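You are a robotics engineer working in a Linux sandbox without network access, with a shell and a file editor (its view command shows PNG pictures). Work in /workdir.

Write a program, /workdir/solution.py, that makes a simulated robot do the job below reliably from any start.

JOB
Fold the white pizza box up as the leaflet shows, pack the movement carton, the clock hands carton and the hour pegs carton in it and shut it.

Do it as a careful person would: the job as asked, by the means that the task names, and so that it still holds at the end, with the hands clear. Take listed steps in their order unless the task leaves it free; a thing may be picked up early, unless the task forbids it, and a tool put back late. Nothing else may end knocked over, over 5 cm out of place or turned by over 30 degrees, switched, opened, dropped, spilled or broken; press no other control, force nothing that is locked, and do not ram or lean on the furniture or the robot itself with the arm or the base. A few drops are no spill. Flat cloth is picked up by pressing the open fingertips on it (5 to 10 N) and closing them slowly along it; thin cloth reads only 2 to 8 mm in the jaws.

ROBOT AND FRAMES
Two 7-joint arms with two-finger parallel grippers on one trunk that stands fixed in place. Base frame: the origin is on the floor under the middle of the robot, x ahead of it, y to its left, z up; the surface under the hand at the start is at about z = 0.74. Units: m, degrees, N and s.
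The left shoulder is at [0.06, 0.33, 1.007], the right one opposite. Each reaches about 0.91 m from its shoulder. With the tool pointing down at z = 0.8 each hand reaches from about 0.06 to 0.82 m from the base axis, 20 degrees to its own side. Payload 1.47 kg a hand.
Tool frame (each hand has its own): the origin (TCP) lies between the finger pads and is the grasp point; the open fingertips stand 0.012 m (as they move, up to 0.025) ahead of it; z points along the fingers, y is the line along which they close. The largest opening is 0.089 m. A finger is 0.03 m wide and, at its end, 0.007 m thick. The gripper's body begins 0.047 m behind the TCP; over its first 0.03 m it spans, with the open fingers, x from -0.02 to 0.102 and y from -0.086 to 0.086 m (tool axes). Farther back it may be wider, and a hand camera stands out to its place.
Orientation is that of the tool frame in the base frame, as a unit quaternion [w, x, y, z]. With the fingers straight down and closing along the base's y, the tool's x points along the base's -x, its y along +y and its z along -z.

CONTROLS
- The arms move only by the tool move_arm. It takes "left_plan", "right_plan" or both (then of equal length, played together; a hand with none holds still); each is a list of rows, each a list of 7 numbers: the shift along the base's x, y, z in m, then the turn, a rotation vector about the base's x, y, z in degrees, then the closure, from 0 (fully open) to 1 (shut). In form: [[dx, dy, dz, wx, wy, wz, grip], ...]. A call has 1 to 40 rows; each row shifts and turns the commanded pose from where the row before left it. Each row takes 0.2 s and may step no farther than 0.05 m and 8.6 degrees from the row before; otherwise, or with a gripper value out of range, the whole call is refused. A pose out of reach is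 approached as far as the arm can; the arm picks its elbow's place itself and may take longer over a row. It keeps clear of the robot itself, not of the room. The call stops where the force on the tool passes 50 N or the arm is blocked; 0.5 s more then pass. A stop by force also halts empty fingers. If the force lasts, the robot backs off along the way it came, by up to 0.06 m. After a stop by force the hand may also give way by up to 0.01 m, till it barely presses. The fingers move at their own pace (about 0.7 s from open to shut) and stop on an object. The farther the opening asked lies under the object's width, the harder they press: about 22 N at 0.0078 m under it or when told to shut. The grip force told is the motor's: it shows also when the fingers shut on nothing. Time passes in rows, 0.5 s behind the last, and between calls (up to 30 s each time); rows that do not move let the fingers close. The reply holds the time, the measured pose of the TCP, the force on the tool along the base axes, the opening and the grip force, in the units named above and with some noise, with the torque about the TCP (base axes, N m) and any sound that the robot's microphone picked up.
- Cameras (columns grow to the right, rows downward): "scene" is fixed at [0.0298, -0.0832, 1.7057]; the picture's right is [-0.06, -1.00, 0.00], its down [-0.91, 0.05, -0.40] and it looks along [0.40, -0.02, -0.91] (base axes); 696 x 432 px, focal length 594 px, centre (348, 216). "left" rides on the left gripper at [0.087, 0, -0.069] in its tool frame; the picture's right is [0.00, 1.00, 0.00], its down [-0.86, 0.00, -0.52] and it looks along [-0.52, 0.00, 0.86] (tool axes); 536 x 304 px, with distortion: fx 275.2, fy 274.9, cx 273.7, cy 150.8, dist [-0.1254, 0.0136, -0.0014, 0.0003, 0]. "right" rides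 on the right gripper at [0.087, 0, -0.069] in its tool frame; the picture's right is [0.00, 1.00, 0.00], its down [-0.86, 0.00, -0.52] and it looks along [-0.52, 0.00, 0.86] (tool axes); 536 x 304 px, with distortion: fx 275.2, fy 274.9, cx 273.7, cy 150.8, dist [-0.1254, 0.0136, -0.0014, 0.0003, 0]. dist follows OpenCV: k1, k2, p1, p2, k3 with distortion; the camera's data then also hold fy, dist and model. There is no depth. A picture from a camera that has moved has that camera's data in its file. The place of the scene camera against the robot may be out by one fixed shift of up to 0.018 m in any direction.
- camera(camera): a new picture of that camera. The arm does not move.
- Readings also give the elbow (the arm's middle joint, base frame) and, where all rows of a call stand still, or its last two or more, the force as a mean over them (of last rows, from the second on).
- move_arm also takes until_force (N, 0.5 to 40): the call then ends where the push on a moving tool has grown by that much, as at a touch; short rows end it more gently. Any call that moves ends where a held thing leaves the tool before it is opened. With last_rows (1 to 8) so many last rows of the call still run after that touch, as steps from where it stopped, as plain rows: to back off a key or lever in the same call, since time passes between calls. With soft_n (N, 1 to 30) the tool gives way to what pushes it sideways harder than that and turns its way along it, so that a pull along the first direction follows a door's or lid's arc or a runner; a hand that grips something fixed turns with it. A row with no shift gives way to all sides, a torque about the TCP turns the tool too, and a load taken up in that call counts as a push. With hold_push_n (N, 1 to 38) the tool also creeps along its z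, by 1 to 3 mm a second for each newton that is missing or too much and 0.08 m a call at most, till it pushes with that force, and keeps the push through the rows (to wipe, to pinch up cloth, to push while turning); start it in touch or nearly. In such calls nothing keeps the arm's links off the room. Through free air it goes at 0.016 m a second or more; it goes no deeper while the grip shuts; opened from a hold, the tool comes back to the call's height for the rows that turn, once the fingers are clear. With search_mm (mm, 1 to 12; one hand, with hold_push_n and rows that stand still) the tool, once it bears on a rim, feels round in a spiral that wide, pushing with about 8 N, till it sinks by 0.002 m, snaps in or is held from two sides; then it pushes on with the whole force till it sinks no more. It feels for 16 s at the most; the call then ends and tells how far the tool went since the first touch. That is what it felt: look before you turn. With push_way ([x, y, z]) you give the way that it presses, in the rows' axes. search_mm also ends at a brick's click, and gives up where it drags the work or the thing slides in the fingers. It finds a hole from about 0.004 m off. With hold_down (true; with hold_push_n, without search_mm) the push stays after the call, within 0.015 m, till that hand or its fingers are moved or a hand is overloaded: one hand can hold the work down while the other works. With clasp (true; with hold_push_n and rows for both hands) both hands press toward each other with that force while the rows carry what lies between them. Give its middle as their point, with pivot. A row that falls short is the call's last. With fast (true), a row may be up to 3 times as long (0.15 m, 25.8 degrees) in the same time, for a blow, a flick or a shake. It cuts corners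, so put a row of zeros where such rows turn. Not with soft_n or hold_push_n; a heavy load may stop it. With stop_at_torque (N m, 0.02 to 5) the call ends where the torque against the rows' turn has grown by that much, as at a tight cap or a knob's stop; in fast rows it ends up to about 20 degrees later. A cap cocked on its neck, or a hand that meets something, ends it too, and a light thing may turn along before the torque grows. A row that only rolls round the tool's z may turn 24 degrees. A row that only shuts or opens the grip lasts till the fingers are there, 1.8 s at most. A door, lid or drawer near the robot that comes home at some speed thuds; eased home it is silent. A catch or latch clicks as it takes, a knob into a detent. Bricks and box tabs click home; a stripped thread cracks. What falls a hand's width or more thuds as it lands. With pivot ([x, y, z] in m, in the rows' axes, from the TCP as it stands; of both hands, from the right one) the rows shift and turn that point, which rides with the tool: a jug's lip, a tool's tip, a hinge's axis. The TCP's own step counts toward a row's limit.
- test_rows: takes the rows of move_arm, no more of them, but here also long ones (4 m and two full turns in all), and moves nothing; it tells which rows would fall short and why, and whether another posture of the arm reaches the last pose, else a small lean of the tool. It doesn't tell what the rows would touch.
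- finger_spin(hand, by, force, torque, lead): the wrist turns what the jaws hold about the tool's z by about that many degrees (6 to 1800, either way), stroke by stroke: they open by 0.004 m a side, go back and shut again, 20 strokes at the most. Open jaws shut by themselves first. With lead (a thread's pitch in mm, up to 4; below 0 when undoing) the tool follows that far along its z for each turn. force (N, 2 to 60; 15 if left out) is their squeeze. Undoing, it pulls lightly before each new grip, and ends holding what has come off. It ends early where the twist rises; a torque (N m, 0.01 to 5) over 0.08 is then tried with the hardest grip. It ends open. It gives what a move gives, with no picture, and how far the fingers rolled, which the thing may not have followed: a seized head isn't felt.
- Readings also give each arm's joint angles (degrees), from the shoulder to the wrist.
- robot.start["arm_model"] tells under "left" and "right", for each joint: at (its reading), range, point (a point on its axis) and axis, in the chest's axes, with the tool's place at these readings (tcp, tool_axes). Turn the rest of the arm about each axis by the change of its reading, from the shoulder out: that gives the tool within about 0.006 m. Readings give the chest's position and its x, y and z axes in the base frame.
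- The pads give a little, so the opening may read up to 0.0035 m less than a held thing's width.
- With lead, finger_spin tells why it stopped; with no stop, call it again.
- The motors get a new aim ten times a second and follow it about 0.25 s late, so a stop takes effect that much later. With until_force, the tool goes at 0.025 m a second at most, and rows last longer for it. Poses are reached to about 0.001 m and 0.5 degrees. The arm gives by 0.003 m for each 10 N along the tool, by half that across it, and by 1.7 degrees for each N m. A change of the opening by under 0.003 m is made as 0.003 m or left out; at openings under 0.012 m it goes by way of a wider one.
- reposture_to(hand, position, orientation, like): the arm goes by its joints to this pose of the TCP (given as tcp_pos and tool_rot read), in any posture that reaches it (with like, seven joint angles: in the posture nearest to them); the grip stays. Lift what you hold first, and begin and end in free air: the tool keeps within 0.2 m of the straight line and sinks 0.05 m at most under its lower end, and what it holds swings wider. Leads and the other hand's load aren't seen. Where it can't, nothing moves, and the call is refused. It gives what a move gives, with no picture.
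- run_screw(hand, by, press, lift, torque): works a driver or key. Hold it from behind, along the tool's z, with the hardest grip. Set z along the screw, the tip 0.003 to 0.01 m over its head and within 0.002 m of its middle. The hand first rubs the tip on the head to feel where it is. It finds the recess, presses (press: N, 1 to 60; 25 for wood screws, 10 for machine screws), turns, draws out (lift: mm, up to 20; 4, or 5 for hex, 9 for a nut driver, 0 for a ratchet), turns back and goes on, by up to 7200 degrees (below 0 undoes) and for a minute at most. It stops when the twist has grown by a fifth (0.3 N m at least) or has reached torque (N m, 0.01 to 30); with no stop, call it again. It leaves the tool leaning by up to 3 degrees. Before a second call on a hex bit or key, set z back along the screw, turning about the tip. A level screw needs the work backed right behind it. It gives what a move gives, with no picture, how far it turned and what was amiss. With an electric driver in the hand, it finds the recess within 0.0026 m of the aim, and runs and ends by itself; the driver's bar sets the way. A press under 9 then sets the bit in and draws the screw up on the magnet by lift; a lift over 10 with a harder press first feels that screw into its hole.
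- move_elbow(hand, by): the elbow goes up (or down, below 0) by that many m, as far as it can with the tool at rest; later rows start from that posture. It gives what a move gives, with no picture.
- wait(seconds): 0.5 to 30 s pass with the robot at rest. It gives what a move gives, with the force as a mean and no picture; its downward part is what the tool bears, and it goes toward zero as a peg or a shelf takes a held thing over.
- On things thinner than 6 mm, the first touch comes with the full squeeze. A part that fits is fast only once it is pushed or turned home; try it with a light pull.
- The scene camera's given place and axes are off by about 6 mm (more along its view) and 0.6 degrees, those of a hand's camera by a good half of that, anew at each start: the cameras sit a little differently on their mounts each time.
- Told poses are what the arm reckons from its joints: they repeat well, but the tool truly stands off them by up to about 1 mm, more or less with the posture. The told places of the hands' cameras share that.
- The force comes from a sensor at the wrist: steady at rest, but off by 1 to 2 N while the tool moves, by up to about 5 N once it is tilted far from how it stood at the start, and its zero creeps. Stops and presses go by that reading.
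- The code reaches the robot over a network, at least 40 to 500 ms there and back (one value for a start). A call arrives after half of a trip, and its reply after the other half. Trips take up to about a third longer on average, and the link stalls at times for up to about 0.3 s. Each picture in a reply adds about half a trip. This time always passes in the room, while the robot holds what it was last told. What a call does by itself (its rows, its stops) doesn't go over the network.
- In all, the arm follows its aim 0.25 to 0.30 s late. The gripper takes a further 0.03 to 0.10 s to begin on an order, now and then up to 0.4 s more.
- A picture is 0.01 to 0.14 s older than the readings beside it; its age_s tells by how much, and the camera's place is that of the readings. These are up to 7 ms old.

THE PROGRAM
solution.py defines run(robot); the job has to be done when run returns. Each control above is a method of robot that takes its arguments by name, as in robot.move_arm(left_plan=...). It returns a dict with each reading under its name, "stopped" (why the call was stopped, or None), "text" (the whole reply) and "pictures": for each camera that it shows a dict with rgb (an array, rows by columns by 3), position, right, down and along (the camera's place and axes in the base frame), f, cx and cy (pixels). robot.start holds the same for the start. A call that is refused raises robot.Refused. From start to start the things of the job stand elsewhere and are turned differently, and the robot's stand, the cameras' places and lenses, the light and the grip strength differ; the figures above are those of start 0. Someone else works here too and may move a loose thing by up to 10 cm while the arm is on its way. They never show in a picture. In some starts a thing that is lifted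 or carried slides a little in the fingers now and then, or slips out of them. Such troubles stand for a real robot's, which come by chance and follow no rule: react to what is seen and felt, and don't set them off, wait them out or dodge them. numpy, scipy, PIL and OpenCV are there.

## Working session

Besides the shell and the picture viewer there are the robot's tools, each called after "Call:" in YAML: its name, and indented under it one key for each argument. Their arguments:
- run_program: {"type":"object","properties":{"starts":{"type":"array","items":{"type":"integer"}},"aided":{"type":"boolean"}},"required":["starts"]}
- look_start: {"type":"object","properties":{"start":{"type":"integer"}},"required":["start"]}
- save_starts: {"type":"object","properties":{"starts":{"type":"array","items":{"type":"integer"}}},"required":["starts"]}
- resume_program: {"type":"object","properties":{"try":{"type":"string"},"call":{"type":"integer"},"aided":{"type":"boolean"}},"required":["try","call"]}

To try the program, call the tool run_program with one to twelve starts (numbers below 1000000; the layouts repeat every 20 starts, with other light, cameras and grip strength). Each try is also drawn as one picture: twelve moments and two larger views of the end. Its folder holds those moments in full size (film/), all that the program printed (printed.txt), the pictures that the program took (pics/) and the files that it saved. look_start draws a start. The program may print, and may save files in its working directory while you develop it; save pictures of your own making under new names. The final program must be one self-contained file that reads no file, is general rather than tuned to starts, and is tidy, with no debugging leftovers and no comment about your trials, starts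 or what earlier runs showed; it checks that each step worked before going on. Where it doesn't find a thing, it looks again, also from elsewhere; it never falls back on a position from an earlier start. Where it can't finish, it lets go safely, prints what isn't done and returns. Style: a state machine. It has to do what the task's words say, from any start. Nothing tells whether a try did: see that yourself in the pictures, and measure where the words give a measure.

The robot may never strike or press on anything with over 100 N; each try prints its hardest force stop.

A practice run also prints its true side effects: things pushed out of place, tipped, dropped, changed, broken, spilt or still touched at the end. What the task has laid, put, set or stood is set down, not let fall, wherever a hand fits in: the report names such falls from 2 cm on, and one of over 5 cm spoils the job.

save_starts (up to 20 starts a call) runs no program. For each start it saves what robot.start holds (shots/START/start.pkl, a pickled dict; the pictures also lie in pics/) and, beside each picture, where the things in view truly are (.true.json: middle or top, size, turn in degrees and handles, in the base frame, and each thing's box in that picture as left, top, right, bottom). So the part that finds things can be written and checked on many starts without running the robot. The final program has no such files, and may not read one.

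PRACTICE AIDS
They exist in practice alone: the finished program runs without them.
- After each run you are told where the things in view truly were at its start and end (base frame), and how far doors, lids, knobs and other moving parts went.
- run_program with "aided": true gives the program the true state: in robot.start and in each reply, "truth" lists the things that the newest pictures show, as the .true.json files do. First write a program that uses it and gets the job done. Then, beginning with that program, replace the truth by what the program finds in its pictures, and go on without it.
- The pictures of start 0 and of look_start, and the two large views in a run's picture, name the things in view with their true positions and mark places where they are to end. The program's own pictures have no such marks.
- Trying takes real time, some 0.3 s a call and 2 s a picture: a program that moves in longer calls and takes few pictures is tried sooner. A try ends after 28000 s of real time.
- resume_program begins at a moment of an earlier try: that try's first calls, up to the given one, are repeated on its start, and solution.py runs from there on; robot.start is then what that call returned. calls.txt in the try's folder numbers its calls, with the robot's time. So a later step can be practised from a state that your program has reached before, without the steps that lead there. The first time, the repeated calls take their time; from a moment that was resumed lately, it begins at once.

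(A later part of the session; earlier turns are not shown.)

```bash
cd /workdir; cat src/h_folds.py
```

```text
# ---------------------------------------------------------------- folding motions, in box axes
#
# A flap is taken off the table by the pad of one open finger: the pad's corner presses on the
# cut edge, rolls it up by friction, and the other corner is twisted under it. `side` (1 or -1)
# says at which end of the crease the hand's camera is.

FINGER_HALF, FINGER_THICK = 15, 7
SET_SHARE = 0.64  # the share of a further bend that a crease keeps
Scoop = namedtuple("Scoop", "force down opening lean twist roll back")
FLAP_SCOOP = Scoop(force=9, down=4.5, opening=FULL_OPENING, lean=3.5, twist=5, roll=7, back=3)
STRIP_SCOOP = Scoop(force=7, down=1, opening=62, lean=8, twist=8, roll=11, back=4)


def pad_at(spot, axes, opening, way, corner=0):
    """The end of the pad of the finger that stands toward way, at a spot."""
    return Pose.of_tip(spot, axes, opening, (corner, np.sign(axes[:, 1] @ way) * opening / 2, 0))


def back_at(spot, axes, way, offset=FINGER_THICK):
    """The end of the shut fingers' back that faces way, at a spot."""
    return Pose.of_tip(spot, axes, 0, (0, np.sign(axes[:, 1] @ way) * offset, 0))


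def press_at(spot, axes):
    """The shut fingers over a spot, with their lowest edge at its height."""
    return Pose.of_tip(spot, axes, 0).shifted(Z * (abs(axes[2]) @ (FINGER_HALF, FINGER_THICK, 0)))


class Flap(namedtuple("Flap", "hinge out length side")):
    """A part of the blank that lies on the table beyond a crease, and how the hand meets it."""

    @property
    def crease(self):
        return np.cross(Z, self.out)

    def along(self, angle):
        return self.out * cos(angle) + Z * sin(angle)

    def underside(self, angle, reach):
        return self.hinge + HALF_CARD * (Z + self.along(angle - 90)) + reach * self.along(angle)

    def axes(self, lean, twist=0, roll=0):
        return turn(Z, twist) @ turn(self.out, roll) @ tool_axes(self.side * self.crease, self.out, lean)

    def corner(self, which, opening):
        return self.side * vec(which * FINGER_HALF, opening / 2, 0)

    def contact(self, angle, lean, overlap):
        """Where the fingertips are when they bear on the flap, overlapping it by so much."""
        if angle < 90 - lean:
            return self.underside(angle, self.length) + overlap * self.axes(lean)[:, 2]
        return self.underside(angle, self.length - overlap)

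    def ready_pose(self, scoop):
        spot = self.hinge + FINGER_HALF * self.crease + (self.length + 5) * self.out
        return Pose.of_tip(spot, self.axes(scoop.lean, scoop.twist), scoop.opening, self.corner(1, scoop.opening))

    def under_pose(self, edge, scoop, lean, depth, share):
        """The pad's leading corner under an edge; share is how much of the roll is left."""
        axes = self.axes(lean, -scoop.back * share, scoop.roll * share)
        return Pose.of_tip(edge + depth * axes[:, 2] - FINGER_HALF * self.crease, axes, scoop.opening,
                           self.corner(-1, scoop.opening))

    def arc_pose(self, angle, lean=12):
        overlap = ramp(angle, (36, 90 - lean), (6, 11))
        opening = ramp(angle, (70, 115), (FLAP_SCOOP.opening, 27))
        return pad_at(self.contact(angle, lean, overlap), self.axes(lean), opening, self.out)

    def press_pose(self, angle):
        return back_at(self.contact(angle, 0, 8), self.axes(0), -self.out)

    def pressed_angle(self, hand):
        tip = hand.pose.tip((0, -self.side * FINGER_THICK, 0)) - self.hinge - HALF_CARD * Z
        out, up = tip @ self.out, tip[2]
        return math.degrees(math.atan2(up, out) + math.asin(HALF_CARD / math.hypot(up, out))) % 360


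def get_under(hand, flap, scoop, path):
    """Scoop the flap's edge off the table and lead it along the path, pushing on it."""
    ready, push = flap.ready_pose(scoop), -scoop.force * flap.out
    first, second = flap.corner(1, scoop.opening), flap.corner(-1, scoop.opening)
    hand.move([ready.shifted(62 * Z)])
    hand.lower_to(ready.shifted(5 * Z))
    hand.touch_down(ready, force=2, step=2)
    sunk = hand.aim.shifted(-Z * max(0, hand.give(scoop.down * Z - push)[2]))
    hand.move([sunk] * 6, push=push)
    rolls, twists = np.linspace(0, 1, round(scoop.roll / 1.8) + 1)[1:], np.linspace(0, 1, scoop.back + 1)[1:]
    aim = hand.aim
    hand.move([aim.turned(turn(flap.out, scoop.roll * s), second).shifted(Z * s * scoop.roll / 22)
               for s in rolls], push=push)
    aim = hand.aim
    hand.move([aim.turned(turn(Z, -(scoop.twist + scoop.back) * s), first) for s in twists], push=push)
    hand.move(path, start=path[0], push=push)
    if hand.force @ flap.out < 2 or abs((hand.pose.tcp - path[-1].tcp) @ flap.out) > 9:
        raise Trouble("the edge slipped off the finger")


def lift_flap(hand, flap, scoop, top):
    """Take a flat flap off the table and bend it up to top degrees."""
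    first = math.degrees(3.2 / flap.length)
    get_under(hand, flap, scoop, [
        flap.under_pose(flap.underside(angle, flap.length), scoop, ramp(angle, (first, 22), (scoop.lean, 12)),
                        ramp(angle, (first, 36), (3, 6)), ramp(angle, (first, 30), (1, 0)))
        for angle in np.linspace(first, 36, 11)])
    hand.move([flap.arc_pose(angle).shifted(hand.give(ramp(angle, (36, 125), (6, 4.5)) * flap.along(angle + 90)))
               for angle in np.linspace(36, top, 10)[1:]])
    hand.job.call("wait", seconds=1)
    hand.shift(15 * flap.out + 45 * Z)


def overbend(hand, flap, goal, most):
    """Bend a raised flap on to goal degrees, with at most so much force, and let it spring back."""
    hand.move([raised(flap.press_pose(15), 75)])
    hand.lower_to(flap.press_pose(15))
    hand.move([flap.press_pose(angle) for angle in np.linspace(15, min(135, goal), 9)[1:]])
    for _ in range(7):
        angle = flap.pressed_angle(hand)
        if angle > goal - 1.5 or hand.force[2] > most:
            break
        hand.shift(flap.press_pose(min(goal + 1, angle + 9)).tcp - hand.pose.tcp, step=3)
    inward = flap.along(flap.pressed_angle(hand) + 90)
    if hand.force @ inward < -7:
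        hand.move([hand.pose.shifted(hand.give(7 * inward)).opened(0)])
    hand.job.call("wait", seconds=4)
    reached = flap.pressed_angle(hand)
    hand.move([flap.press_pose(angle) for angle in np.linspace(reached, min(reached, 85), 6)[1:]])
    hand.shift(45 * Z)
    return reached


class Ear(namedtuple("Ear", "across end camera")):
    """An ear of a standing side: across points to that side, end to the ear."""

    def pose(self, angle):
        """The shut fingers behind the ear. They rise as it turns, to carry it over the floor's slots."""
        along = self.end * cos(angle) - self.across * sin(angle)
        inward = -self.across * cos(angle) - self.end * sin(angle)
        axes = tool_axes(self.camera)
        depth = FINGER_HALF * abs(inward @ axes[:, 0]) + FINGER_THICK * abs(inward @ axes[:, 1]) + HALF_CARD
        spot = 96.5 * self.across + 88 * self.end + 36 * along - depth * inward
        return Pose.of_tip(spot + Z * ramp(angle, (50, 115), (7, 23)), axes, 0)


def turn_ear_in(hand, ear, start, top):
    hand.move([raised(ear.pose(start), 62)])
    hand.lower_to(ear.pose(start))
    if hand.move([ear.pose(angle) for angle in np.linspace(start, top, 16)[1:]], until_force=7):
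        raise Trouble("the ear is caught")
    hand.job.call("wait", seconds=3)
    hand.move([ear.pose(angle) for angle in np.linspace(top, 70, 5)[1:]] + [raised(ear.pose(70), 75)])


class Strip(Flap):
    """The front wall, its top and the inner wall. `wall` is the front wall's angle, `knee` the
    sum of the two folds at its top."""

    def inner_wall(self, wall, top, knee, reach):
        return (self.hinge + HALF_CARD * (Z + self.along(wall + knee - 90)) + 49 * self.along(wall)
                + 7.1 * self.along(wall + top) + reach * self.along(wall + knee))

    def end(self, wall, knee, back=0):
        return self.inner_wall(wall, knee - min(knee / 2, 12), knee, 45 - back)

    def knee_pose(self, wall, knee, lean, overlap):
        axes = self.axes(lean)
        spot = self.end(wall, knee) + overlap * axes[:, 2] if wall + knee < 90 - lean else self.end(wall, knee, overlap)
        return pad_at(spot, axes, STRIP_SCOOP.opening, Y)

    def curl_pose(self, wall, knee, reach=36):
        top, lean = min(knee - 10, 90), ramp(knee, (110, 170), (0, -12))
        spot = (self.inner_wall(wall, top, knee, reach) if wall + knee > 90
                else self.inner_wall(wall, top, knee, 45) - 9 * Z)
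        return back_at(spot, self.axes(lean), -Y, ramp(wall + knee + lean, (176, 184), (7, -7)))

    def wall_pose(self, wall, opening):
        overlap = ramp(wall, (50, 89), (8, 5))
        return pad_at(self._replace(length=49).contact(wall, 15, overlap), self.axes(15), opening, Y)

    def jaw_pose(self, knee, lean, most_top=82):
        """One pad behind the upright front wall, the other on the inner wall."""
        axes = self.axes(lean)
        spot, across = self.inner_wall(90, min(0.65 * knee, most_top), knee, 36), self.side * axes[:, 1]
        opening = (93.3 - spot[1]) / across[1] if lean >= 0 else (vec(0, 93.3, 50) - spot) @ across
        return pad_at(spot, axes, opening, -Y)


def crease_strip(hand, strip, scoop):
    """Take the flat strip off the table so that the folds at the wall's top give first."""
    get_under(hand, strip, scoop, [
        strip.under_pose(strip.end(11 - 10 * s, 14 - 8 * s), scoop, 5 + 3 * s, 6 - 1.5 * s, s)
        for s in np.linspace(1, 0, 7)])
    stations = np.array([(11, 14, 5, 6), (16, 25, 2, 6), (20, 37, 0, 6), (23, 50, -3, 7),
                         (32, 65, -3, 10), (55, 55, 0, 12), (88, 48, 0, 12)], float)
    hand.move([strip.knee_pose(*between) for a, b in zip(stations, stations[1:])
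               for between in np.linspace(a, b, 4)[1:]])
    hand.job.call("wait", seconds=1.5)
    hand.move([strip.knee_pose(wall, knee, 0, 12) for wall, knee in ((75, 40), (60, 30), (45, 22))])
    hand.shift(vec(0, 20, 40))


def curl_strip(hand, strip):
    """Push the front wall up against the ears and curl the inner wall over them. Pressing close
    to the wall first makes its top fold rather than the weaker crease beyond."""
    def over(y, height):
        return Pose.of_tip((0, y, height), strip.axes(0), 0)

    hand.move([over(175, 130), over(175, 65)])
    hand.move([strip.curl_pose(wall, ramp(wall, (40, 80), (25, 42)), ramp(wall, (55, 89), (36, 22)))
               for wall in np.linspace(42, 89, 8)])
    hand.move([over(76, height) for height in np.linspace(70, 48, 12)])
    hand.job.call("wait", seconds=2)
    hand.move([over(*spot) for spot in ((76, 53), (69, 53), (62, 52), (54, 49), (46, 46))])
    hand.move([strip.curl_pose(89, knee) for knee in np.linspace(105, 174, 15)])
    hand.job.call("wait", seconds=3)
    hand.shift(vec(0, -18, 4))
    hand.shift(90 * Z)


def roll_strip(hand, strip):
    """Stand the curled strip up and squeeze the inner wall down past the floor."""
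    hand.move([strip.wall_pose(38, 67).shifted(70 * Z), strip.wall_pose(38, 67)])
    hand.move([strip.wall_pose(wall, 67) for wall in np.linspace(46, 89, 8)]
              + [strip.wall_pose(89, opening) for opening in (59, 52, 46, 46)])
    hand.move([strip.jaw_pose(knee, ramp(knee, (90, 125, 155), (15, 5, -12))) for knee in np.linspace(90, 155, 17)[1:]])
    hand.move([strip.jaw_pose(165, -12, 72)] * 3)
    pinch = strip.jaw_pose(180, -12, 72).opened(0)
    hand.move([pinch] * 3)
    hand.job.call("wait", seconds=1.5)
    hand.move([pinch.shifted(-6 * Z)] * 2)
    hand.move([pinch.shifted(-3 * Z).opened(36)] * 2)
    hand.shift(vec(0, -5, 80))


def lock_strip(hand, strip, spots):
    """Pinch the doubled wall at its foot and press it home at some spots along it. Gives how
    thick it was and how high it stands at most."""
    def astride(height, opening):
        return Pose.of_tip((0, 88.5, height), strip.axes(-4), opening)

    hand.move([astride(70, 31)])
    hand.lower_to(astride(9, 31))
    hand.move([astride(9, 0)] * 4)
    thickness, heights = hand.now.opening, []
    hand.move([astride(9, 31)] * 2)
    hand.shift(70 * Z)
    for x in spots:
        hand.move([Pose.of_tip((x, 85, height), strip.axes(0), 0) for height in (80, 80, 80, 64)])
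        hand.touch_down(Pose.of_tip((x, 85, 55), strip.axes(0), 0))
        hand.move([hand.aim] * 10, push=-28 * Z)
        heights.append(hand.pose.tip()[2])
        hand.shift(45 * Z)
    return thickness, max(heights)


# The lid. `back` is the back wall's angle, `lid` and `flap` those of the next two creases, and
# `lift` the lid's angle to the table while both back creases give.

LID_LENGTH = 174.8
FRONT_VIEW = Pose.of_tip((0, 190, 180), tool_axes(X, Y, 20), 50)


def lid_way(angle):
    return vec(0, -cos(angle), sin(angle))


def lid_point(back, lid, reach, outside=HALF_CARD):
    return (vec(0, -91.6, HALF_CARD) + 49.1 * lid_way(back) + reach * lid_way(back + lid)
            + outside * lid_way(back + lid - 90))


def flap_point(back, lid, flap, reach):
    angle = back + lid + flap
    return lid_point(back, lid, 173.3, 0) + reach * lid_way(angle) + HALF_CARD * lid_way(angle - 90)


def back_and_lid(lift):
    lid = max(min(0.43 * lift, 14), lift - 90)
    return lift - lid, lid


def hook_pose(camera, lift, flap, lean=None):
    """The outer pad under the half raised flap."""
    lean = ramp(lift, (0, 35), (32, 5)) if lean is None else lean
    return pad_at(flap_point(*back_and_lid(lift), flap + 5, 22), tool_axes(camera, -Y, lean), 60, -Y)


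def shove_pose(back, lid, lean, overlap):
    """The shut fingers' narrow side behind the lid's free edge."""
    axes = tool_axes(-Y, -Y, lean)
    spot = (lid_point(back, lid, LID_LENGTH) + overlap * axes[:, 2] if back + lid < 90 - lean
            else lid_point(back, lid, LID_LENGTH - overlap))
    return Pose.of_tip(spot, axes, 0, (-FINGER_HALF, 0, 0))


def raise_pose(lift):
    return shove_pose(*back_and_lid(lift), ramp(lift, (40, 90), (42, 30)), ramp(lift, (20, 70, 127), (16, 20, 25)))


def lower_pose(lid):
    return shove_pose(90, lid, 32, LID_LENGTH - 90 / sin(lid))


def stop_pose(y, z):
    """Open fingers as a stop behind the back wall."""
    return Pose.of_tip((0, y, z), tool_axes(-Y, -Y, 12), 80, (-FINGER_HALF, 0, 0))


def tuck_pose(camera, lid, flap, opening=56):
    """One pad on the flap, the other finger on the lid."""
    spot = flap_point(90, lid, flap, 24)
    spans = spot - np.array([lid_point(90, lid, reach) for reach in np.linspace(60, 170, 221)])
    span = spans[abs(np.linalg.norm(spans, axis=1) - opening).argmin()]
    lean = min(-12, math.degrees(math.atan2(span[2], span[1])))
    return pad_at(spot, tool_axes(camera, -Y, lean), opening, Y)


def catch_pose(camera, flap):
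    return pad_at(flap_point(90, 68, flap, 24), tool_axes(camera, -Y, -15), 50, Y)


def hook_lid(hand, camera, flap):
    """Lift the flat lid by its flap till the back creases give, and let it down again."""
    under = hook_pose(camera, 0, flap)
    hand.move([under.shifted(vec(0, -18, 70))])
    hand.lower_to(under.shifted(-18 * Y))
    hand.move([under], step=6)
    hand.move([hook_pose(camera, lift, flap) for lift in np.linspace(0, 100, 22)[1:]])
    hand.job.call("wait", seconds=3)
    hand.move([hook_pose(camera, lift, flap, 5) for lift in np.linspace(100, 40, 8)[1:]])
    hand.shift(60 * Z)
    hand.shift(-130 * Y)
```

```bash
cd /workdir; sed -n 1,260p src/i_job.py
```

```text
# ---------------------------------------------------------------- both hands at the box

class Job:
    """The robot, and all that is believed about the things on the table."""

    def __init__(self, robot):
        self.robot, self.reply = robot, robot.start
        self.box = self.around = None
        self.guesses = self.possible = []
        self.cartons = {}
        self.lost = False
        self.tries = 1
        self.clicks = 0
        self.hands = [Hand(self, "left"), Hand(self, "right")]
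        self.planner = Planner(self)

    def call(self, method, **arguments):
        self.reply = getattr(self.robot, method)(**arguments)
        self.clicks += str(self.reply.get("heard")).count("click")
        return self.reply

    def rest_pose(self, hand):
        return Pose.of_tip((330, 500 * hand.side, 220), tool_axes(heading(32 * hand.side)), 0)

    def fly(self, goals):
        goals = {hand: goal for hand, goal in goals.items() if not hand.is_near(goal)}
        for hand, poses in self.planner.routes(goals):
            hand.play(poses, step=48, swing=8.4)

    def high_views(self):
        views = []
        for x, lean in ((340, 20), (380, 0), (430, -20)):
            self.fly({hand: Pose.of_tip((x, 210 * hand.side, 310), tool_axes(heading(190 * hand.side), X, lean), 0)
                      for hand in self.hands})
            views += [hand.view() for hand in self.hands]
        return views

    def view_pose(self, hand, spot, camera):
        """A pose over a spot in the world, or as near as the arm gets; camera counts from the
        arm's own direction."""
        bearing, far = hand.bearing(spot), np.clip(np.linalg.norm((spot - hand.shoulder)[:2]), 300, 640)
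        tip = (*(hand.shoulder + far * heading(bearing))[:2], spot[2])
        return Pose.of_tip(tip, tool_axes(heading(bearing + camera)), 0)

    def expect(self, guesses):
        """Name the ways in which creases may stand after the work that now begins."""
        self.guesses = self.possible = guesses

    def read(self, views):
        """Bring the belief about the box up to date. Guesses are kept till views decide them."""
        box, lead = read_box(views, self.box, self.guesses)
        self.lost = box is None
        if self.lost:
            raise Trouble("the box is not where it was")
        self.box, self.guesses = box, self.guesses if lead < 4 else []
        return views

    def look(self, *hands):
        return self.read([hand.view() for hand in hands])

    def inspect(self, hand):
        """Look at the box; while creases stay in doubt, look at them from other sides too."""
        views, start = self.look(hand), hand.now
        for swing in (80, -80, 40, -40, 130, -130):
            if self.guesses and len(views) < 3:
                spot = self.box.outlines()[NAMES.index(next(iter(self.guesses[0])))].mean(0)
                camera = math.degrees(math.atan2(start.axes[1, 0], start.axes[0, 0])) + swing
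                pose = Pose.of_tip((*spot[:2], max(spot[2] + 90, 140)), tool_axes(heading(camera)), hand.opening)
                if self.planner.clearance(hand, pose) > 5:
                    self.fly({hand: pose})
                    views = self.read(views + [hand.view()])
        self.guesses = []

    def find_again(self):
        views = self.high_views()
        self.box = find_box(views, self.box) or self.box
        self.read(views)

    def slide_box(self, place):
        """Take the box by a side that stands, or press on it while none does, and slide it to a place."""
        sides = [(99 * out[0], y, 30) for side, out in SIDES for y in (-45, 0, 45) if self.box.angles[f"{side} side"] > 70]
        choices = [Choice(hand, [Pose.of_tip(spot, tool_axes(camera, Y, lean), 36 if sides else 80)], abs(lean) / 4, None)
                   for hand in self.hands for spot in sides or [(0, -60, 3), (0, -120, 3)]
                   for camera in (Y, -Y) for lean in (0, 20, -20)]
        margins = self.planner.margins_of(choices, np.array([self.box.place, place])).min(0)
        hand, (pose,), *_ = choices[np.argmax(margins.clip(max=AMPLE) - [c.cost for c in choices])]
        self.fly({other: self.rest_pose(other) for other in self.hands if other is not hand})
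        self.fly({hand: withdrawn(pose).in_world(self.box.place)})
        self.look(hand)
        if sides:
            hand.move([withdrawn(pose, 65)])
            hand.lower_to(pose)
            hand.move([pose.opened(0)] * 4)
        else:
            hand.hold(pose, 10)
        start, change = hand.aim, place - self.box.place
        change[2] = wrap(change[2])
        hand.play([start.in_world(self.box.place + share * change) for share in np.linspace(0, 1, 6)[1:]], step=10, swing=3)
        self.box = self.box.but(place=place)
        if sides:
            hand.move([hand.aim.opened(pose.opening)] * 3)
        hand.lift_off()
        self.look(hand)

    def is_free(self, pose, passing):
        """Whether a hand at a pose in box axes keeps off all that stands up, also while creases
        pass these angles."""
        balls = arm_balls(*pose, pose.tcp, pose.tcp)[:HAND]
        return all((self.box.but(angles, (0, 0, 0)).distance(balls) - RADII[:HAND]).min() > 8 for angles in [{}, *passing])

    def works(self, ways, poses_of):
        """Each hand with each way to do a piece of work."""
        return [Choice(hand, [raised(poses[0]), *poses], 0, way)
                for way in ways for poses in [poses_of(way)] for hand in self.hands]

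    def holds(self, spots, passing):
        """Each way to hold the box down at one of the spots while creases pass these angles."""
        choices = []
        for (rank, spot), way, lean, side in itertools.product(enumerate(spots), range(0, 360, 30), (12, 24, 35), (1, -1)):
            pose = press_at((*spot, 3), tool_axes(heading(way + 90 * side), heading(way), lean))
            if self.is_free(pose, passing):
                choices += [Choice(hand, [withdrawn(pose), pose], lean / 8 + rank / 2, None) for hand in self.hands]
        return choices

    def arrange(self, works, holds):
        """Plan a piece of work, and slide the box to where it can be done."""
        for _ in range(4):
            plan = self.planner.best(works, holds)
            if plan.margin < -15:
                break
            if plan.place is self.box.place:
                return plan
            self.slide_box(plan.place)
        raise Trouble("there is no room to work")

    def prepare(self, works, holds, force):
        """Hold the box down with one hand and bring the other over its work."""
        plan = self.arrange(works, holds)
        self.fly({choice.hand: choice.poses[0].in_world(self.box.place) for choice in (plan.hold, plan.work)})
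        self.look(*self.hands)
        if np.linalg.norm((self.box.place - plan.place)[:2]) > 25:
            raise Trouble("the box has moved")
        plan.hold.hand.hold(plan.hold.poses[1], force)
        self.inspect(plan.work.hand)
        self.fly({plan.work.hand: plan.work.poses[0].in_world(self.box.place)})
        return plan.work.hand, plan.work.detail

    def let_go(self):
        for hand in self.hands:
            if hand.holding:
                hand.lift_off()

    def back_off(self):
        """Take both hands off the work, the holding one last. One that is hemmed in goes again."""
        for hand in 2 * sorted(self.hands, key=lambda hand: hand.holding):
            try:
                hand.retreat()
            except (Trouble, self.robot.Refused) as trouble:
                print(f"backing off: {trouble}")


# ---------------------------------------------------------------- the steps
#
# Each step does its work, looks at the result and says whether it is good. It may be entered
# again at any time, and then goes on from what it sees.

def spread(name, low, high):
    return [{name: angle} for angle in range(low, high + 1, 4)]


def survey(job):
    """Find the blank and all around it, and calibrate the hand cameras on the blank's outline."""
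    job.box = job.around = None
    for hand in job.hands:
        hand.mount[:] = 0
    high = job.high_views()
    job.box = find_box(high, Box((0, 0, 0)))
    if job.box is None:
        return False
    job.around, low = Surroundings(high, job.box), []
    for camera in (90, -90):
        job.fly({hand: job.view_pose(hand, to_world(job.box.place, vec(0, y, 150)), camera * hand.side)
                 for hand, y in zip(job.hands, (120, -240))})
        low += [hand.view() for hand in job.hands]
    views = high + low
    job.box = fit_box(views, job.box, {}, (14, 10, 7, 4, 2.5, 2.5), mounts=[hand.mount for hand in job.hands])[0]
    job.around = Surroundings(high, job.box)
    for carton in CARTONS:
        sighting = find_carton(views, carton, (12,))
        if sighting:
            job.cartons[carton.name] = sighting
    return all(share_seen(group, job.box) > 0.55 for group in (high, low[0::2], low[1::2]))


def raise_flap(job, name, hinge, out, length, spots, goal, most):
    """Crease a side, a wing or the lid's flap till it rests at about the goal angle."""
    def poses(flap):
        return [flap.ready_pose(FLAP_SCOOP), flap.arc_pose(50), flap.arc_pose(100), flap.press_pose(15),
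                flap.press_pose(150 if most else 80)]

    def check():
        hand.move([raised(flap.press_pose(15))])
        job.inspect(hand)
        job.fly({hand: raised(flap.press_pose(15)).in_world(job.box.place)})

    ears = [ear for ear, panel in PANELS.items() if panel.parent == name]
    guesses = [guess | dict.fromkeys(ears, bend) for guess in spread(name, 0, 120) for bend in ((0, -15, -30) if ears else (0,))]
    hand, flap = job.prepare(job.works([Flap(hinge, out, length, side) for side in (1, -1)], poses),
                             job.holds(spots, [{name: angle} for angle in (60, 100, 125, 155)]), 30)
    bent = 100
    if job.box.angles[name] < 25:
        job.expect(guesses)
        lift_flap(hand, flap, FLAP_SCOOP._replace(force=7 + 1.5 * job.tries), bent)
        check()
    for _ in range(3):
        if not 25 < job.box.angles[name] < goal - 4:
            break
        job.expect(guesses)
        bent = overbend(hand, flap, min(bent + (goal - job.box.angles[name]) / SET_SHARE, 168), most)
        check()
    return job.box.angles[name] > goal - 7


def raise_side(job, side, out):
    spots = [(x * out[0], y) for y in (0, 35, -35) for x in (0, -20, -40)]
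    return raise_flap(job, f"{side} side", 96.5 * out, out, 49.1, spots, 88, 30)


def raise_wing(job, side, out):
    spots = [(x * out[0], y) for y in (-215, -180) for x in (-35, 0)]
    return raise_flap(job, f"{side} wing", 92 * out - 247 * Y, out, 39.4, spots, 95, 15)


def raise_lid_flap(job):
    return raise_flap(job, "flap", -314 * Y, -Y, 40, [(0, -200), (0, -175), (0, -155)], 45, 15)


def fold_ear(job, name, across, end):
    side = PANELS[name].parent
    spots = [(x * across[0], y * end[1]) for x, y in ((0, -20), (0, -50), (-40, -50))]
    hand, ear = job.prepare(
        job.works([Ear(across, end, camera) for camera in (X, Y, -X, -Y)],
                  lambda ear: [ear.pose(angle) for angle in (-55, 20, 90, 155)]),
        job.holds(spots, [{name: angle} for angle in (90, 125, 155)]), 18)
    if job.box.angles[name] < 78:
        job.expect([guess | {side: job.box.angles[side] - sag} for guess in spread(name, -30, 120) for sag in (0, 6)])
        turn_ear_in(hand, ear, job.box.angles[name] - 28, min(150 + 5 * job.tries, 165))
        hand.move([raised(ear.pose(45))])
        job.inspect(hand)
    return job.box.angles[name] > 74


def strip_guesses():
    """How the strip may lie: flat, creased, curled, caught on the floor or locked."""
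    def strip(wall, top, inner):
        return {"front wall": wall, "wall top": top, "inner wall": inner}

    squared = {f"{side} {part}": 89.5 for side, _ in SIDES for part in ("side", "front ear")}
    return ([strip(0, 0, 0), strip(89.5, 90, 90) | squared, strip(89.5, 76, 103) | squared]
            + [strip(wall, top, 2) for wall in range(10, 51, 5) for top in (12, 21, 30, 39)]
```

```bash
cd /workdir; sed -n 260,520p src/i_job.py; cat dev/hook.py dev/build.py dev/log.sh dev/ed.py
```

```text
            + [strip(wall, top, 2) for wall in range(10, 51, 5) for top in (12, 21, 30, 39)]
            + [strip(wall, *knee) for wall in (44, 50, 56) for knee in ((54, 28), (54, 42), (50, 60), (35, 65))])


def fold_front_wall(job):
    """Raise the front wall, roll the inner wall over the ears and lock its two tabs in the floor."""
    def poses(strip):
        return [strip.ready_pose(STRIP_SCOOP), strip.knee_pose(88, 48, 0, 12), strip.curl_pose(89, 174).shifted(-15 * Y),
                strip.wall_pose(46, 67), strip.jaw_pose(90, 15), strip.jaw_pose(180, -12, 72)]

    def wall():
        return job.box.angles["front wall"]

    def check():
        over = Pose.of_tip((0, 130, 150), strip.axes(0), hand.opening)
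        hand.move([over])
        job.inspect(hand)
        job.fly({hand: over.in_world(job.box.place)})

    hand, strip = job.prepare(job.works([Strip(91.5 * Y, Y, 101.1, side) for side in (-1, 1)], poses),
                              job.holds([(0, -55), (35, -50), (-35, -50)], []), 30)
    if wall() < 25:
        job.expect(strip_guesses())
        crease_strip(hand, strip, STRIP_SCOOP._replace(force=5 + 2 * job.tries))
        check()
    if 25 <= wall() < 75:
        job.expect(strip_guesses())
        curl_strip(hand, strip)
        roll_strip(hand, strip)
        check()
    if wall() < 75:
        return False
    job.expect(strip_guesses())
    thickness, height = lock_strip(hand, strip, (0,) if job.tries == 1 else (0, 45, -45))
    check()
    return thickness < 13 and height < 52.5 and wall() > 85 and (job.clicks >= 2 or job.tries > 2)


def quarters(carton, place):
    """The places that a carton fills alike, turned by quarter turns."""
    return [place + vec(0, 0, angle) for angle in range(0, 360, 90 if carton.size[0] == carton.size[1] else 180)]


def is_packed(job, carton):
    place, floor, _ = job.cartons[carton.name]
    off = to_local(carton.spot, to_local(job.box.place, vec(*place[:2], 0)))
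    askew = min(abs(wrap(spot[2] + job.box.place[2] - place[2])) for spot in quarters(carton, carton.spot))
    return abs(off[0]) < 9 and abs(off[1]) < 6 and askew < 8


def grip_pose(carton, place, height, spare):
    return Pose.of_tip((*place[:2], height), tool_axes(heading(place[2])), carton.size[1] + spare)


def sight(job, carton, views, floors):
    """Note where the views show a carton, and give that place."""
    job.cartons.pop(carton.name, None)
    sighting = find_carton(views, carton, floors)
    if sighting is None:
        raise Trouble(f"the {carton.name} is not in view")
    job.cartons[carton.name] = sighting
    return sighting.place


def take_carton(job, hand, carton, place):
    """Feel for what the carton lies on, look once more and grip it. Gives the pose of that grip."""
    def seen(floors):
        places = quarters(carton, sight(job, carton, [hand.view()], floors))
        return min(places, key=lambda other: abs(wrap(other[2] - place[2])))

    job.fly({hand: grip_pose(carton, place, HOVER, 16)})
    place = seen((0, 12))
    hand.play([grip_pose(carton, place, height, 16) for height in (HOVER, 60)])
    if not hand.play([grip_pose(carton, place, -4, 16)], step=4, until_force=3) or hand.now.tip()[2] > 17:
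        raise Trouble(f"the fingers did not get down beside the {carton.name}")
    floor = hand.now.tip()[2]
    again = seen((floor,))
    if np.linalg.norm((again - place)[:2]) > 12 or abs(wrap(again[2] - place[2])) > 12:
        raise Trouble(f"the {carton.name} has moved")
    grip = grip_pose(carton, again, floor + 2.5, -3)
    hand.play([grip.opened(carton.size[1] + 16)] + [grip] * 4)
    if not hand.grips(carton.size[1]):
        raise Trouble(f"the fingers missed the {carton.name}")
    del job.cartons[carton.name]
    return grip


def carry(hand, goal):
    """Take what the hand holds just over the box's walls, and down to a pose in world axes till
    it rests on something. True if that was at about the pose's height."""
    start, over = (pose.shifted(Z * (68 - pose.tip()[2])) for pose in (hand.world_aim(), goal))
    hand.play([start, *sweep(start, over, hand.roll() - arm_posture(hand.shoulder, *over[:2])[2])], carrying=True)
    if not hand.play([goal.shifted(15 * Z)], step=8, until_force=3, carrying=True) or hand.reading("force")[2] < 1:
        hand.play([goal.shifted(-7 * Z)], step=3, until_force=2, carrying=True)
    return hand.now.tip()[2] < goal.tip()[2] + 11


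def pack(job, carton):
    """Take a carton from where it lies and set it down at its spot in the box."""
    if carton.name not in job.cartons:
        sight(job, carton, job.read(job.high_views()), (0, 12))
    if is_packed(job, carton):
        return True
    picks = [Choice(hand, [grip_pose(carton, place, height, 16) for height in (HOVER, 12)], 0, place)
             for hand in job.hands for place in quarters(carton, job.cartons[carton.name].place)]
    hand, _, _, place = max(picks, key=lambda pick: job.planner.reach(pick.hand, pick.poses))
    plan = job.arrange([Choice(hand, [grip_pose(carton, spot, height, 12) for height in (HOVER, 5)], 0, spot)
                        for spot in quarters(carton, carton.spot)], [])
    job.fly({other: job.rest_pose(other) for other in job.hands if other is not hand})
    job.fly({hand: plan.work.poses[0].in_world(job.box.place)})
    job.look(hand)
    grip = take_carton(job, hand, carton, place)
    placed = carry(hand, grip_pose(carton, plan.work.detail, 5.5, -3).in_world(job.box.place))
    if not placed:
        carry(hand, grip)
    hand.move([hand.aim.opened(carton.size[1] + 12)] * 3)
    hand.move([raised(hand.aim)])
    sight(job, carton, job.look(hand) if placed else [hand.view()], (3,) if placed else (0, 12))
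    return is_packed(job, carton)


def floor_holds(job, lift):
    """Ways for the left hand to hold the packed box down by its floor, between the cartons, while the lid rises."""
    poses = [press_at((-20, y, 3), tool_axes(heading(camera), Y, lean))
             for y in (0, 15, 30) for lean in (12, 18, 24, 30) for camera in range(30, 151, 15)]
    return [Choice(job.hands[0], [withdrawn(pose), pose], 0, None) for pose in poses
            if job.is_free(pose, [dict(zip(("back wall", "lid"), back_and_lid(lift)))])]


def lid_guesses(job):
    """How the lid may stand: sprung back, held over the box, or with its flap tucked in."""
    flap = min(job.box.angles["flap"], 66)
    return [{"lid": lid, "back wall": back, "flap": bent} for back, lid, bent in (
        [(back, lid, flap) for back in range(0, 61, 5) for lid in range(0, back + 1, 10)]
        + [(90, lid, flap) for lid in range(24, 77, 4)] + [(87, lid, 89) for lid in (78, 83, 88, 93)])]


def lid_lift(job):
    return job.box.angles["back wall"] + job.box.angles["lid"]


def crease_back_wall(job):
    flap = job.box.angles["flap"]
    works = job.works((X, -X), lambda camera: [hook_pose(camera, lift, flap) for lift in (0, 35, 70, 100)])
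    hand, camera = job.prepare(works, floor_holds(job, 100), 18)
    if lid_lift(job) < 15:
        job.expect(lid_guesses(job))
        hook_lid(hand, camera, flap)
        job.inspect(hand)
    return lid_lift(job) > 15


def tuck_lid_in(job):
    """One hand pushes the lid over and then backs the box; the other tucks the flap in."""
    def look(low, high):
        job.guesses = job.possible
        job.look(front)
        if not low < lid_lift(job) < high:
            raise Trouble("the lid did not follow the hand")

    front, back = job.hands
    behind, ready = (Pose.of_tip((0, y, z), tool_axes(-Y, -Y, lean), 0) for y, z, lean in ((-340, 220, 0), (-380, 170, 42)))
    job.prepare([Choice(back, [behind, ready, raise_pose(24), raise_pose(127), stop_pose(-94, 7)], 0, None)],
                floor_holds(job, 127), 18)
    job.expect(lid_guesses(job))
    lift = lid_lift(job) - ramp(lid_lift(job), (30, 90), (8, 16))
    back.move([ready, shove_pose(*back_and_lid(lift), ramp(lift, (40, 90), (42, 30)), -25)])
    back.move([raise_pose(lift)], step=20)
    back.move([raise_pose(angle) for angle in np.linspace(lift, 127, 22)[1:]])
    front.move([withdrawn(front.aim, 75)], step=20)
    front.move(sweep(front.aim, FRONT_VIEW, 0))
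    look(110, 140)
    back.move([lower_pose(lid) for lid in np.linspace(37, 66, 12)[1:]], step=10)
    look(150, 170)
    flap = job.box.angles["flap"]
    front.move([catch_pose(X, flap).shifted(25 * Z)])
    front.move([catch_pose(X, flap + 5)], step=6)
    back.shift(vec(0, -20, 20), step=10)
    back.move([stop_pose(-135, 80), stop_pose(-118, 8)])
    back.move([stop_pose(-94, 7)], step=5)
    stations = np.array([(68, flap + 3), (70.5, 78), (73, 100), (75, 120), (80, 118)])
    front.move([tuck_pose(X, *between) for a, b in zip(stations, stations[1:]) for between in np.linspace(a, b, 5)[1:]])
    front.shift(vec(0, 16, 3), step=4)
    front.shift(60 * Z, step=10)
    front.move([FRONT_VIEW])
    look(165, 190)
    back.shift(vec(0, -30, 20), step=10)
    back.move([raised(back.aim)])


def shut_lid(job):
    """Tuck the lid's flap in, press the lid home and see that it stays."""
    front = job.hands[0]
    if lid_lift(job) < 165:
        tuck_lid_in(job)
    job.expect(lid_guesses(job))
    job.fly({front: Pose.of_tip((0, 58, 150), tool_axes(X), 0).in_world(job.box.place)})
    front.move([Pose.of_tip((0, 58, 90), tool_axes(X), 0)])
    front.move([Pose.of_tip((0, 60, 51.5), tool_axes(X), 0)], step=4, until_force=12)
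    job.call("wait", seconds=3)
    front.shift(100 * Z, step=20)
    views = [front.view()]
    front.move([FRONT_VIEW])
    job.read(views + [front.view()])
    return lid_lift(job) > 176


def rest(job):
    job.fly({hand: job.rest_pose(hand) for hand in job.hands})
    return True


# ---------------------------------------------------------------- the state machine

State = namedtuple("State", "name step arguments")
SIDES, ENDS = (("near", -X), ("far", X)), (("front", Y), ("back", -Y))
STATES = [
    State("find the things", survey, ()),
    *(State(f"raise the {side} side", raise_side, (side, out)) for side, out in SIDES),
    *(State(f"turn in the {side} {end} ear", fold_ear, (f"{side} {end} ear", across, way))
      for end, way in ENDS for side, across in SIDES),
    State("fold and lock the front wall", fold_front_wall, ()),
    *(State(f"raise the {side} wing", raise_wing, (side, out)) for side, out in SIDES),
    State("raise the lid's flap", raise_lid_flap, ()),
    *(State(f"pack the {carton.name}", pack, (carton,)) for carton in CARTONS),
    State("crease the back wall", crease_back_wall, ()),
    State("shut the lid", shut_lid, ()),
    State("take the hands away", rest, ()),
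]
MOST_TRIES = 5


def attempt(job, state):
    """Run a state once. True if it reached its goal; either way the hands end off the box."""
    try:
        if job.lost:
            job.find_again()
        done = state.step(job, *state.arguments)
        job.let_go()
        return done
    except (Trouble, job.robot.Refused) as trouble:
        print(f"{state.name}: {trouble}")
        job.guesses = job.possible
        job.back_off()
        return False


def run(robot):
    job, index = Job(robot), 0
    while index < len(STATES) and job.tries <= MOST_TRIES:
        if attempt(job, STATES[index]):
            index, job.tries, job.planner.wariness = index + 1, 1, 0
            job.expect([])
        else:
            job.tries += 1
    if index < len(STATES):
        print("Not done:", ", ".join(state.name for state in STATES[index:]))
    else:
        print("The box is folded, packed and shut.")


# ================================================================ DEV HOOK
import pickle, base64, time, traceback, zlib
np.set_printoptions(precision=1, suppress=True, linewidth=220)
_LOG=[]
def log(*a):
    if not _LOG: _LOG.append(open('log.txt','w'))
    _LOG[0].write(' '.join(str(x) for x in a)+'\n'); _LOG[0].flush()
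_print=print
def print(*a): log('PRINT',*a); _print(*a)
def _name(n): return n.replace('white pizza box ','').replace('left','far').replace('right','near').replace('lid wing','wing').replace('lid flap','flap')
def _short(n): return ''.join(w[0] for w in n.split()) if ' ' in n and n!='far wing' else {'far wing':'fwi'}.get(n,n)
class Spy:
    def __init__(s,robot):
        s.r=robot; s.start=robot.start; s.Refused=robot.Refused; s.n=OPT.get('call',0); s.T={}; s.fresh={}; s.job=None; s.t=0; s.looks=0
        if 'left_tcp_pos' not in s.start: s.start={**s.start,**robot.wait(seconds=0.5)}; s.n+=1
    def __getattr__(s,m):
        def f(**k):
            rep=getattr(s.r,m)(**k); s.n+=1
            for t in rep.get('truth') or []:
                s.T[_name(t['name'])]=t; s.fresh[_name(t['name'])]=t
            if m=='camera': return rep
            s.t=rep.get('time',s.t)
            job=s.job; job.reply=rep
            fr=[x.name for x in traceback.extract_stack()[:-1] if x.name not in('call','play','move','shift','f','_mv2')][-1]
            t=f"  [{s.n}] {s.t:.0f} {fr}"
            for h in job.hands:
                if h.name+'_plan' in k or (m!='move_arm' and h.now.tip()[2]<100):
                    p,F=(h.pose,h.force) if job.box else (h.now,h.reading('force'))
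                    t+=f" {h.name[0]}{p.tip()} F{F} w{p.opening:.0f}"
            if rep.get('stopped'): t+=' STOP '+('touch' if 'as was asked' in rep['stopped'] else rep['stopped'][:200])
            for key in rep:
                if 'heard' in key or 'reach' in key: t+=f' {key}={rep[key]}'
            if fr!='fly' or 'STOP' in t or 'reach' in t: log(t)
            return rep
        return f
def true_box(spy,belief):
    ang={n:float(spy.T[n]['now']) for n in NAMES[1:] if n in spy.T}
    b=Box((0,0,0),belief.angles|ang); ns=[n for n in NAMES[1:] if n in spy.fresh]
    if len(ns)<3: return None
    A=b.points(np.array([NAMES.index(n) for n in ns]),np.array([PANELS[n].hinge for n in ns]))[:,:2]
    B=np.array([spy.fresh[n]['pivot'][:2] for n in ns])*1000
    w=np.array([0.05 if 'wing' in n or 'ear' in n else 1 for n in ns])[:,None]
    am,bm=(A*w).sum(0)/w.sum(),(B*w).sum(0)/w.sum(); a,c=(A-am)*w,B-bm
    yaw=math.degrees(math.atan2((a[:,0]*c[:,1]-a[:,1]*c[:,0]).sum(),(a*c).sum()))
    return b.but(place=vec(*(bm-turn(Z,yaw)[:2,:2]@am),yaw))
_View=View.__init__
def _vi(self,picture,mount,balls,around=None):
    _View(self,picture,mount,balls,around); p=dict(picture); p['rgb']=cv2.imencode('.png',p['rgb'])[1]; self.raw=(p,mount,balls,around and around.leaflet,around and around.edge)
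View.__init__=_vi
_view=Hand.view
def _hv(self):
    spy=self.job.robot
    if getattr(spy,'lastview',-9)!=spy.n: spy.fresh={}
    v=_view(self); spy.lastview=spy.n; return v
Hand.view=_hv
_read=read_box
def report(spy,box,tb,names):
    d=box.place-tb.place
    return f"err {d[0]:.1f} {d[1]:.1f} {wrap(d[2]):.2f} "+' '.join(f"{_short(n)} {box.angles[n]:.0f}/{tb.angles[n]:.0f}" for n in NAMES[1:] if n in names or abs(box.angles[n]-tb.angles[n])>4)
def read_box(views,box,guesses):
    spy=SPY[0]; t=time.process_time(); got,lead=_read(views,box,guesses); names=guesses[0] if guesses else []; t=time.process_time()-t
    tb=true_box(spy,got or box) if spy.T else None
    pickle.dump(dict(views=[v.raw for v in views],box=(box.place,box.angles),guesses=guesses,true=tb and (tb.place,tb.angles),T=spy.fresh,got=got and (got.place,got.angles)),open(f'look_{spy.n:04d}.pkl','wb'))
    if got is None: log(f' LOOK {spy.n} FAILED')
    else: log(f' LOOK {spy.n} seen {share_seen(views,got):.2f}'+(f' lead {lead:.0f}' if guesses else '')+f' moved {got.place-box.place}',report(spy,got,tb,names) if tb else ' '.join(f"{_short(n)} {got.angles[n]:.0f}" for n in names))
    return (tb,99) if OPT.get('truth') and tb else (got,lead)
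_fit=fit_box
def fit_box(views,box,*a,**k):
    r=_fit(views,box,*a,**k)
    if k.get('mounts'):
        spy=SPY[0]; pickle.dump(dict(views=[v.raw for v in views],box=(box.place,box.angles),T=spy.T),open(f'survey_{spy.n:04d}.pkl','wb'))
        log(' SEEN',[tuple(int(x.sum()) for x in edge_tally([v],r[0],2.5))[::-1] for v in views])
    return r
_fc=find_carton
def find_carton(views,carton,floors=(0,3,12)):
    s=_fc(views,carton,floors); spy=SPY[0]; t=spy.T.get(carton.name)
    pickle.dump(dict(views=[v.raw for v in views],carton=carton.name,floors=floors,T=spy.fresh),open(f'carton_{spy.n:04d}.pkl','wb'))
    log(' CARTON',spy.n,carton.name,s and f'{s.place} floor {s.floor:.1f} misfit {s.misfit:.2f}',t and f"true {np.array(t['centre'])*1000-TABLE} {t['yaw']} {t['tilt']}"); return s
_best=Planner.best
def _describe(c):
    if c is None: return '-'
    p=c.poses[-1]; z=p.axes[:,2]
    return f"{c.hand.name} cam{math.degrees(math.atan2(p.axes[1,0],p.axes[0,0])):.0f} lean{math.degrees(math.acos(min(1,-z[2]))):.0f}@{math.degrees(math.atan2(-z[1],-z[0])):.0f} {p.tip().round()}"
def _b(self,works,holds,*a,**k):
    t=time.process_time(); p=_best(self,works,holds,*a,**k)
    log(f" PLAN margin {p.margin:.0f} box {self.job.box.place}",'' if p.place is self.job.box.place else f'-> {p.place}','work',_describe(p.work),'hold',_describe(p.hold),f'{time.process_time()-t:.1f}s'); return p
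Planner.best=_b
SPY=[]
_init=Job.__init__
def _ji(self,robot):
    spy=Spy(robot); SPY.append(spy); spy.job=self; _init(self,spy)
    if OPT.get('state'):
        s=pickle.loads(zlib.decompress(base64.b64decode(OPT['state'])))
        self.box=Box(*s['box']); self.around=Surroundings.__new__(Surroundings); self.around.__dict__=s['around']; self.around.free=self.around.free.astype(np.float32)
        self.cartons={k:Sighting(*v) for k,v in s['cartons'].items()}; spy.T=s['T']
        for h,m,o in zip(self.hands,s['mounts'],s['openings']): h.mount[:]=m; h.opening=o
        STATES[:]=STATES[s['index']:]
    if 'last' in OPT: STATES[:]=[x for x in STATES if _ALL.index(x.name)<=OPT['last']]
Job.__init__=_ji
_ALL=[s.name for s in STATES]
def save_state(job,index):
    a=dict(job.around.__dict__); a['free']=np.round(a['free'].clip(-4,120)).astype(np.int8)
    pickle.dump(dict(index=index,call=job.robot.n,time=job.robot.t,box=(job.box.place,job.box.angles),around=a,cartons={k:tuple(v) for k,v in job.cartons.items()},T=job.robot.T,
                     mounts=[h.mount for h in job.hands],openings=[h.opening for h in job.hands],start={k:v for k,v in job.robot.start.items() if k not in('pictures','truth','text')}),open(f'state_{index:02d}.pkl','wb'))
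_attempt=attempt
def attempt(job,state):
    i=_ALL.index(state.name); spy=job.robot
    log(f'STATE {i} {state.name} try {job.tries} call {spy.n} t {spy.t:.0f} {time.strftime("%H:%M:%S")}')
    try: ok=_attempt(job,state)
    except BaseException: log(traceback.format_exc()); raise
    if i==0 and job.box and job.around:
        tb=true_box(spy,job.box) if spy.T else None
        log(' SURVEY',job.box.place,tb and report(spy,job.box,tb,[]),'edge',job.around.edge,'leaflet',job.around.leaflet,*[h.mount for h in job.hands])
    if ok: save_state(job,i+1); log(' DONE',spy.n)
    else:
        log('FAILED',state.name)
        if job.tries>=OPT.get('tries',9): job.tries=99
    return ok

def peek(job,names,cams=('scene','left','right'),tag=''):
    spy=job.robot; spy.fresh={}
    for c in cams:
        spy.camera(camera=c)
        if all(n in spy.fresh for n in names): break
    log('   TRUE',tag,*(f"{_short(n)} {spy.fresh[n]['now']:.0f}" if n in spy.fresh else f'{_short(n)} ?' for n in names))
def sync(job):
    spy=job.robot; spy.fresh={}
    for c in ('scene','left','right'): spy.camera(camera=c)
    job.box=true_box(spy,job.box) or job.box
STRIP=['front wall','wall top','inner wall','near side','far side','near front ear','far front ear']
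#!/usr/bin/env python3
# build.py final | build.py [truth=1] [last=N] [tries=N] [resume=RUN:INDEX] [extra=file]
import sys,glob,pickle,base64,zlib
src=''.join(open(f).read().rstrip()+'\n\n\n' for f in sorted(glob.glob('/workdir/src/*.py'))).rstrip()+'\n'
if sys.argv[1:]!=['final']:
    opt={k:v for k,v in (a.split('=') for a in sys.argv[1:])}
    extra=opt.pop('extra',None)
    if 'resume' in opt:
        run,i=opt.pop('resume').split(':'); d=glob.glob(f'/workdir/runs/{run}*')[0]
        s=pickle.load(open(f'{d}/state_{int(i):02d}.pkl','rb')); s.pop('start')
        print('resume',d.split('/')[-1],'call',s['call'],'time',s['time'],[l for l in open(d+'/calls.txt') if l.split()[0]==str(s['call'])])
        opt=dict(call=s['call'])|{k:int(v) for k,v in opt.items()}|dict(state=base64.b64encode(zlib.compress(pickle.dumps(s))).decode())
    else: opt={k:int(v) for k,v in opt.items()}
    src+=f'\nOPT={opt!r}\n'+open('/workdir/dev/hook.py').read()+(open(extra).read() if extra else '')
compile(src,'solution.py','exec'); open('/workdir/solution.py','w').write(src)
#!/bin/bash
# log.sh RUNPREFIX [grep-v pattern]
cd /workdir; for d in runs/$1*; do echo "== $d"; if [ "$2" = "s" ]; then grep -v '^  \[' $d/log.txt; else cat $d/log.txt; fi | sed 's/\[ */[/g; s/  */ /g; s/ \]/]/g' | cut -c1-${3:-200}; done
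import glob
def sub(f,a,b):
    f=glob.glob(f'/workdir/src/{f}*.py')[0] if len(f)==1 else f
    s=open(f).read(); assert s.count(a)>=1,(f,a); open(f,'w').write(s.replace(a,b,1))
def between(f,a,b,new):
    """replace from marker a up to (not including) marker b"""
    f=glob.glob(f'/workdir/src/{f}*.py')[0] if len(f)==1 else f
    s=open(f).read(); i=s.index(a); j=s.index(b,i+1) if b else len(s); open(f,'w').write(s[:i]+new+s[j:])
```

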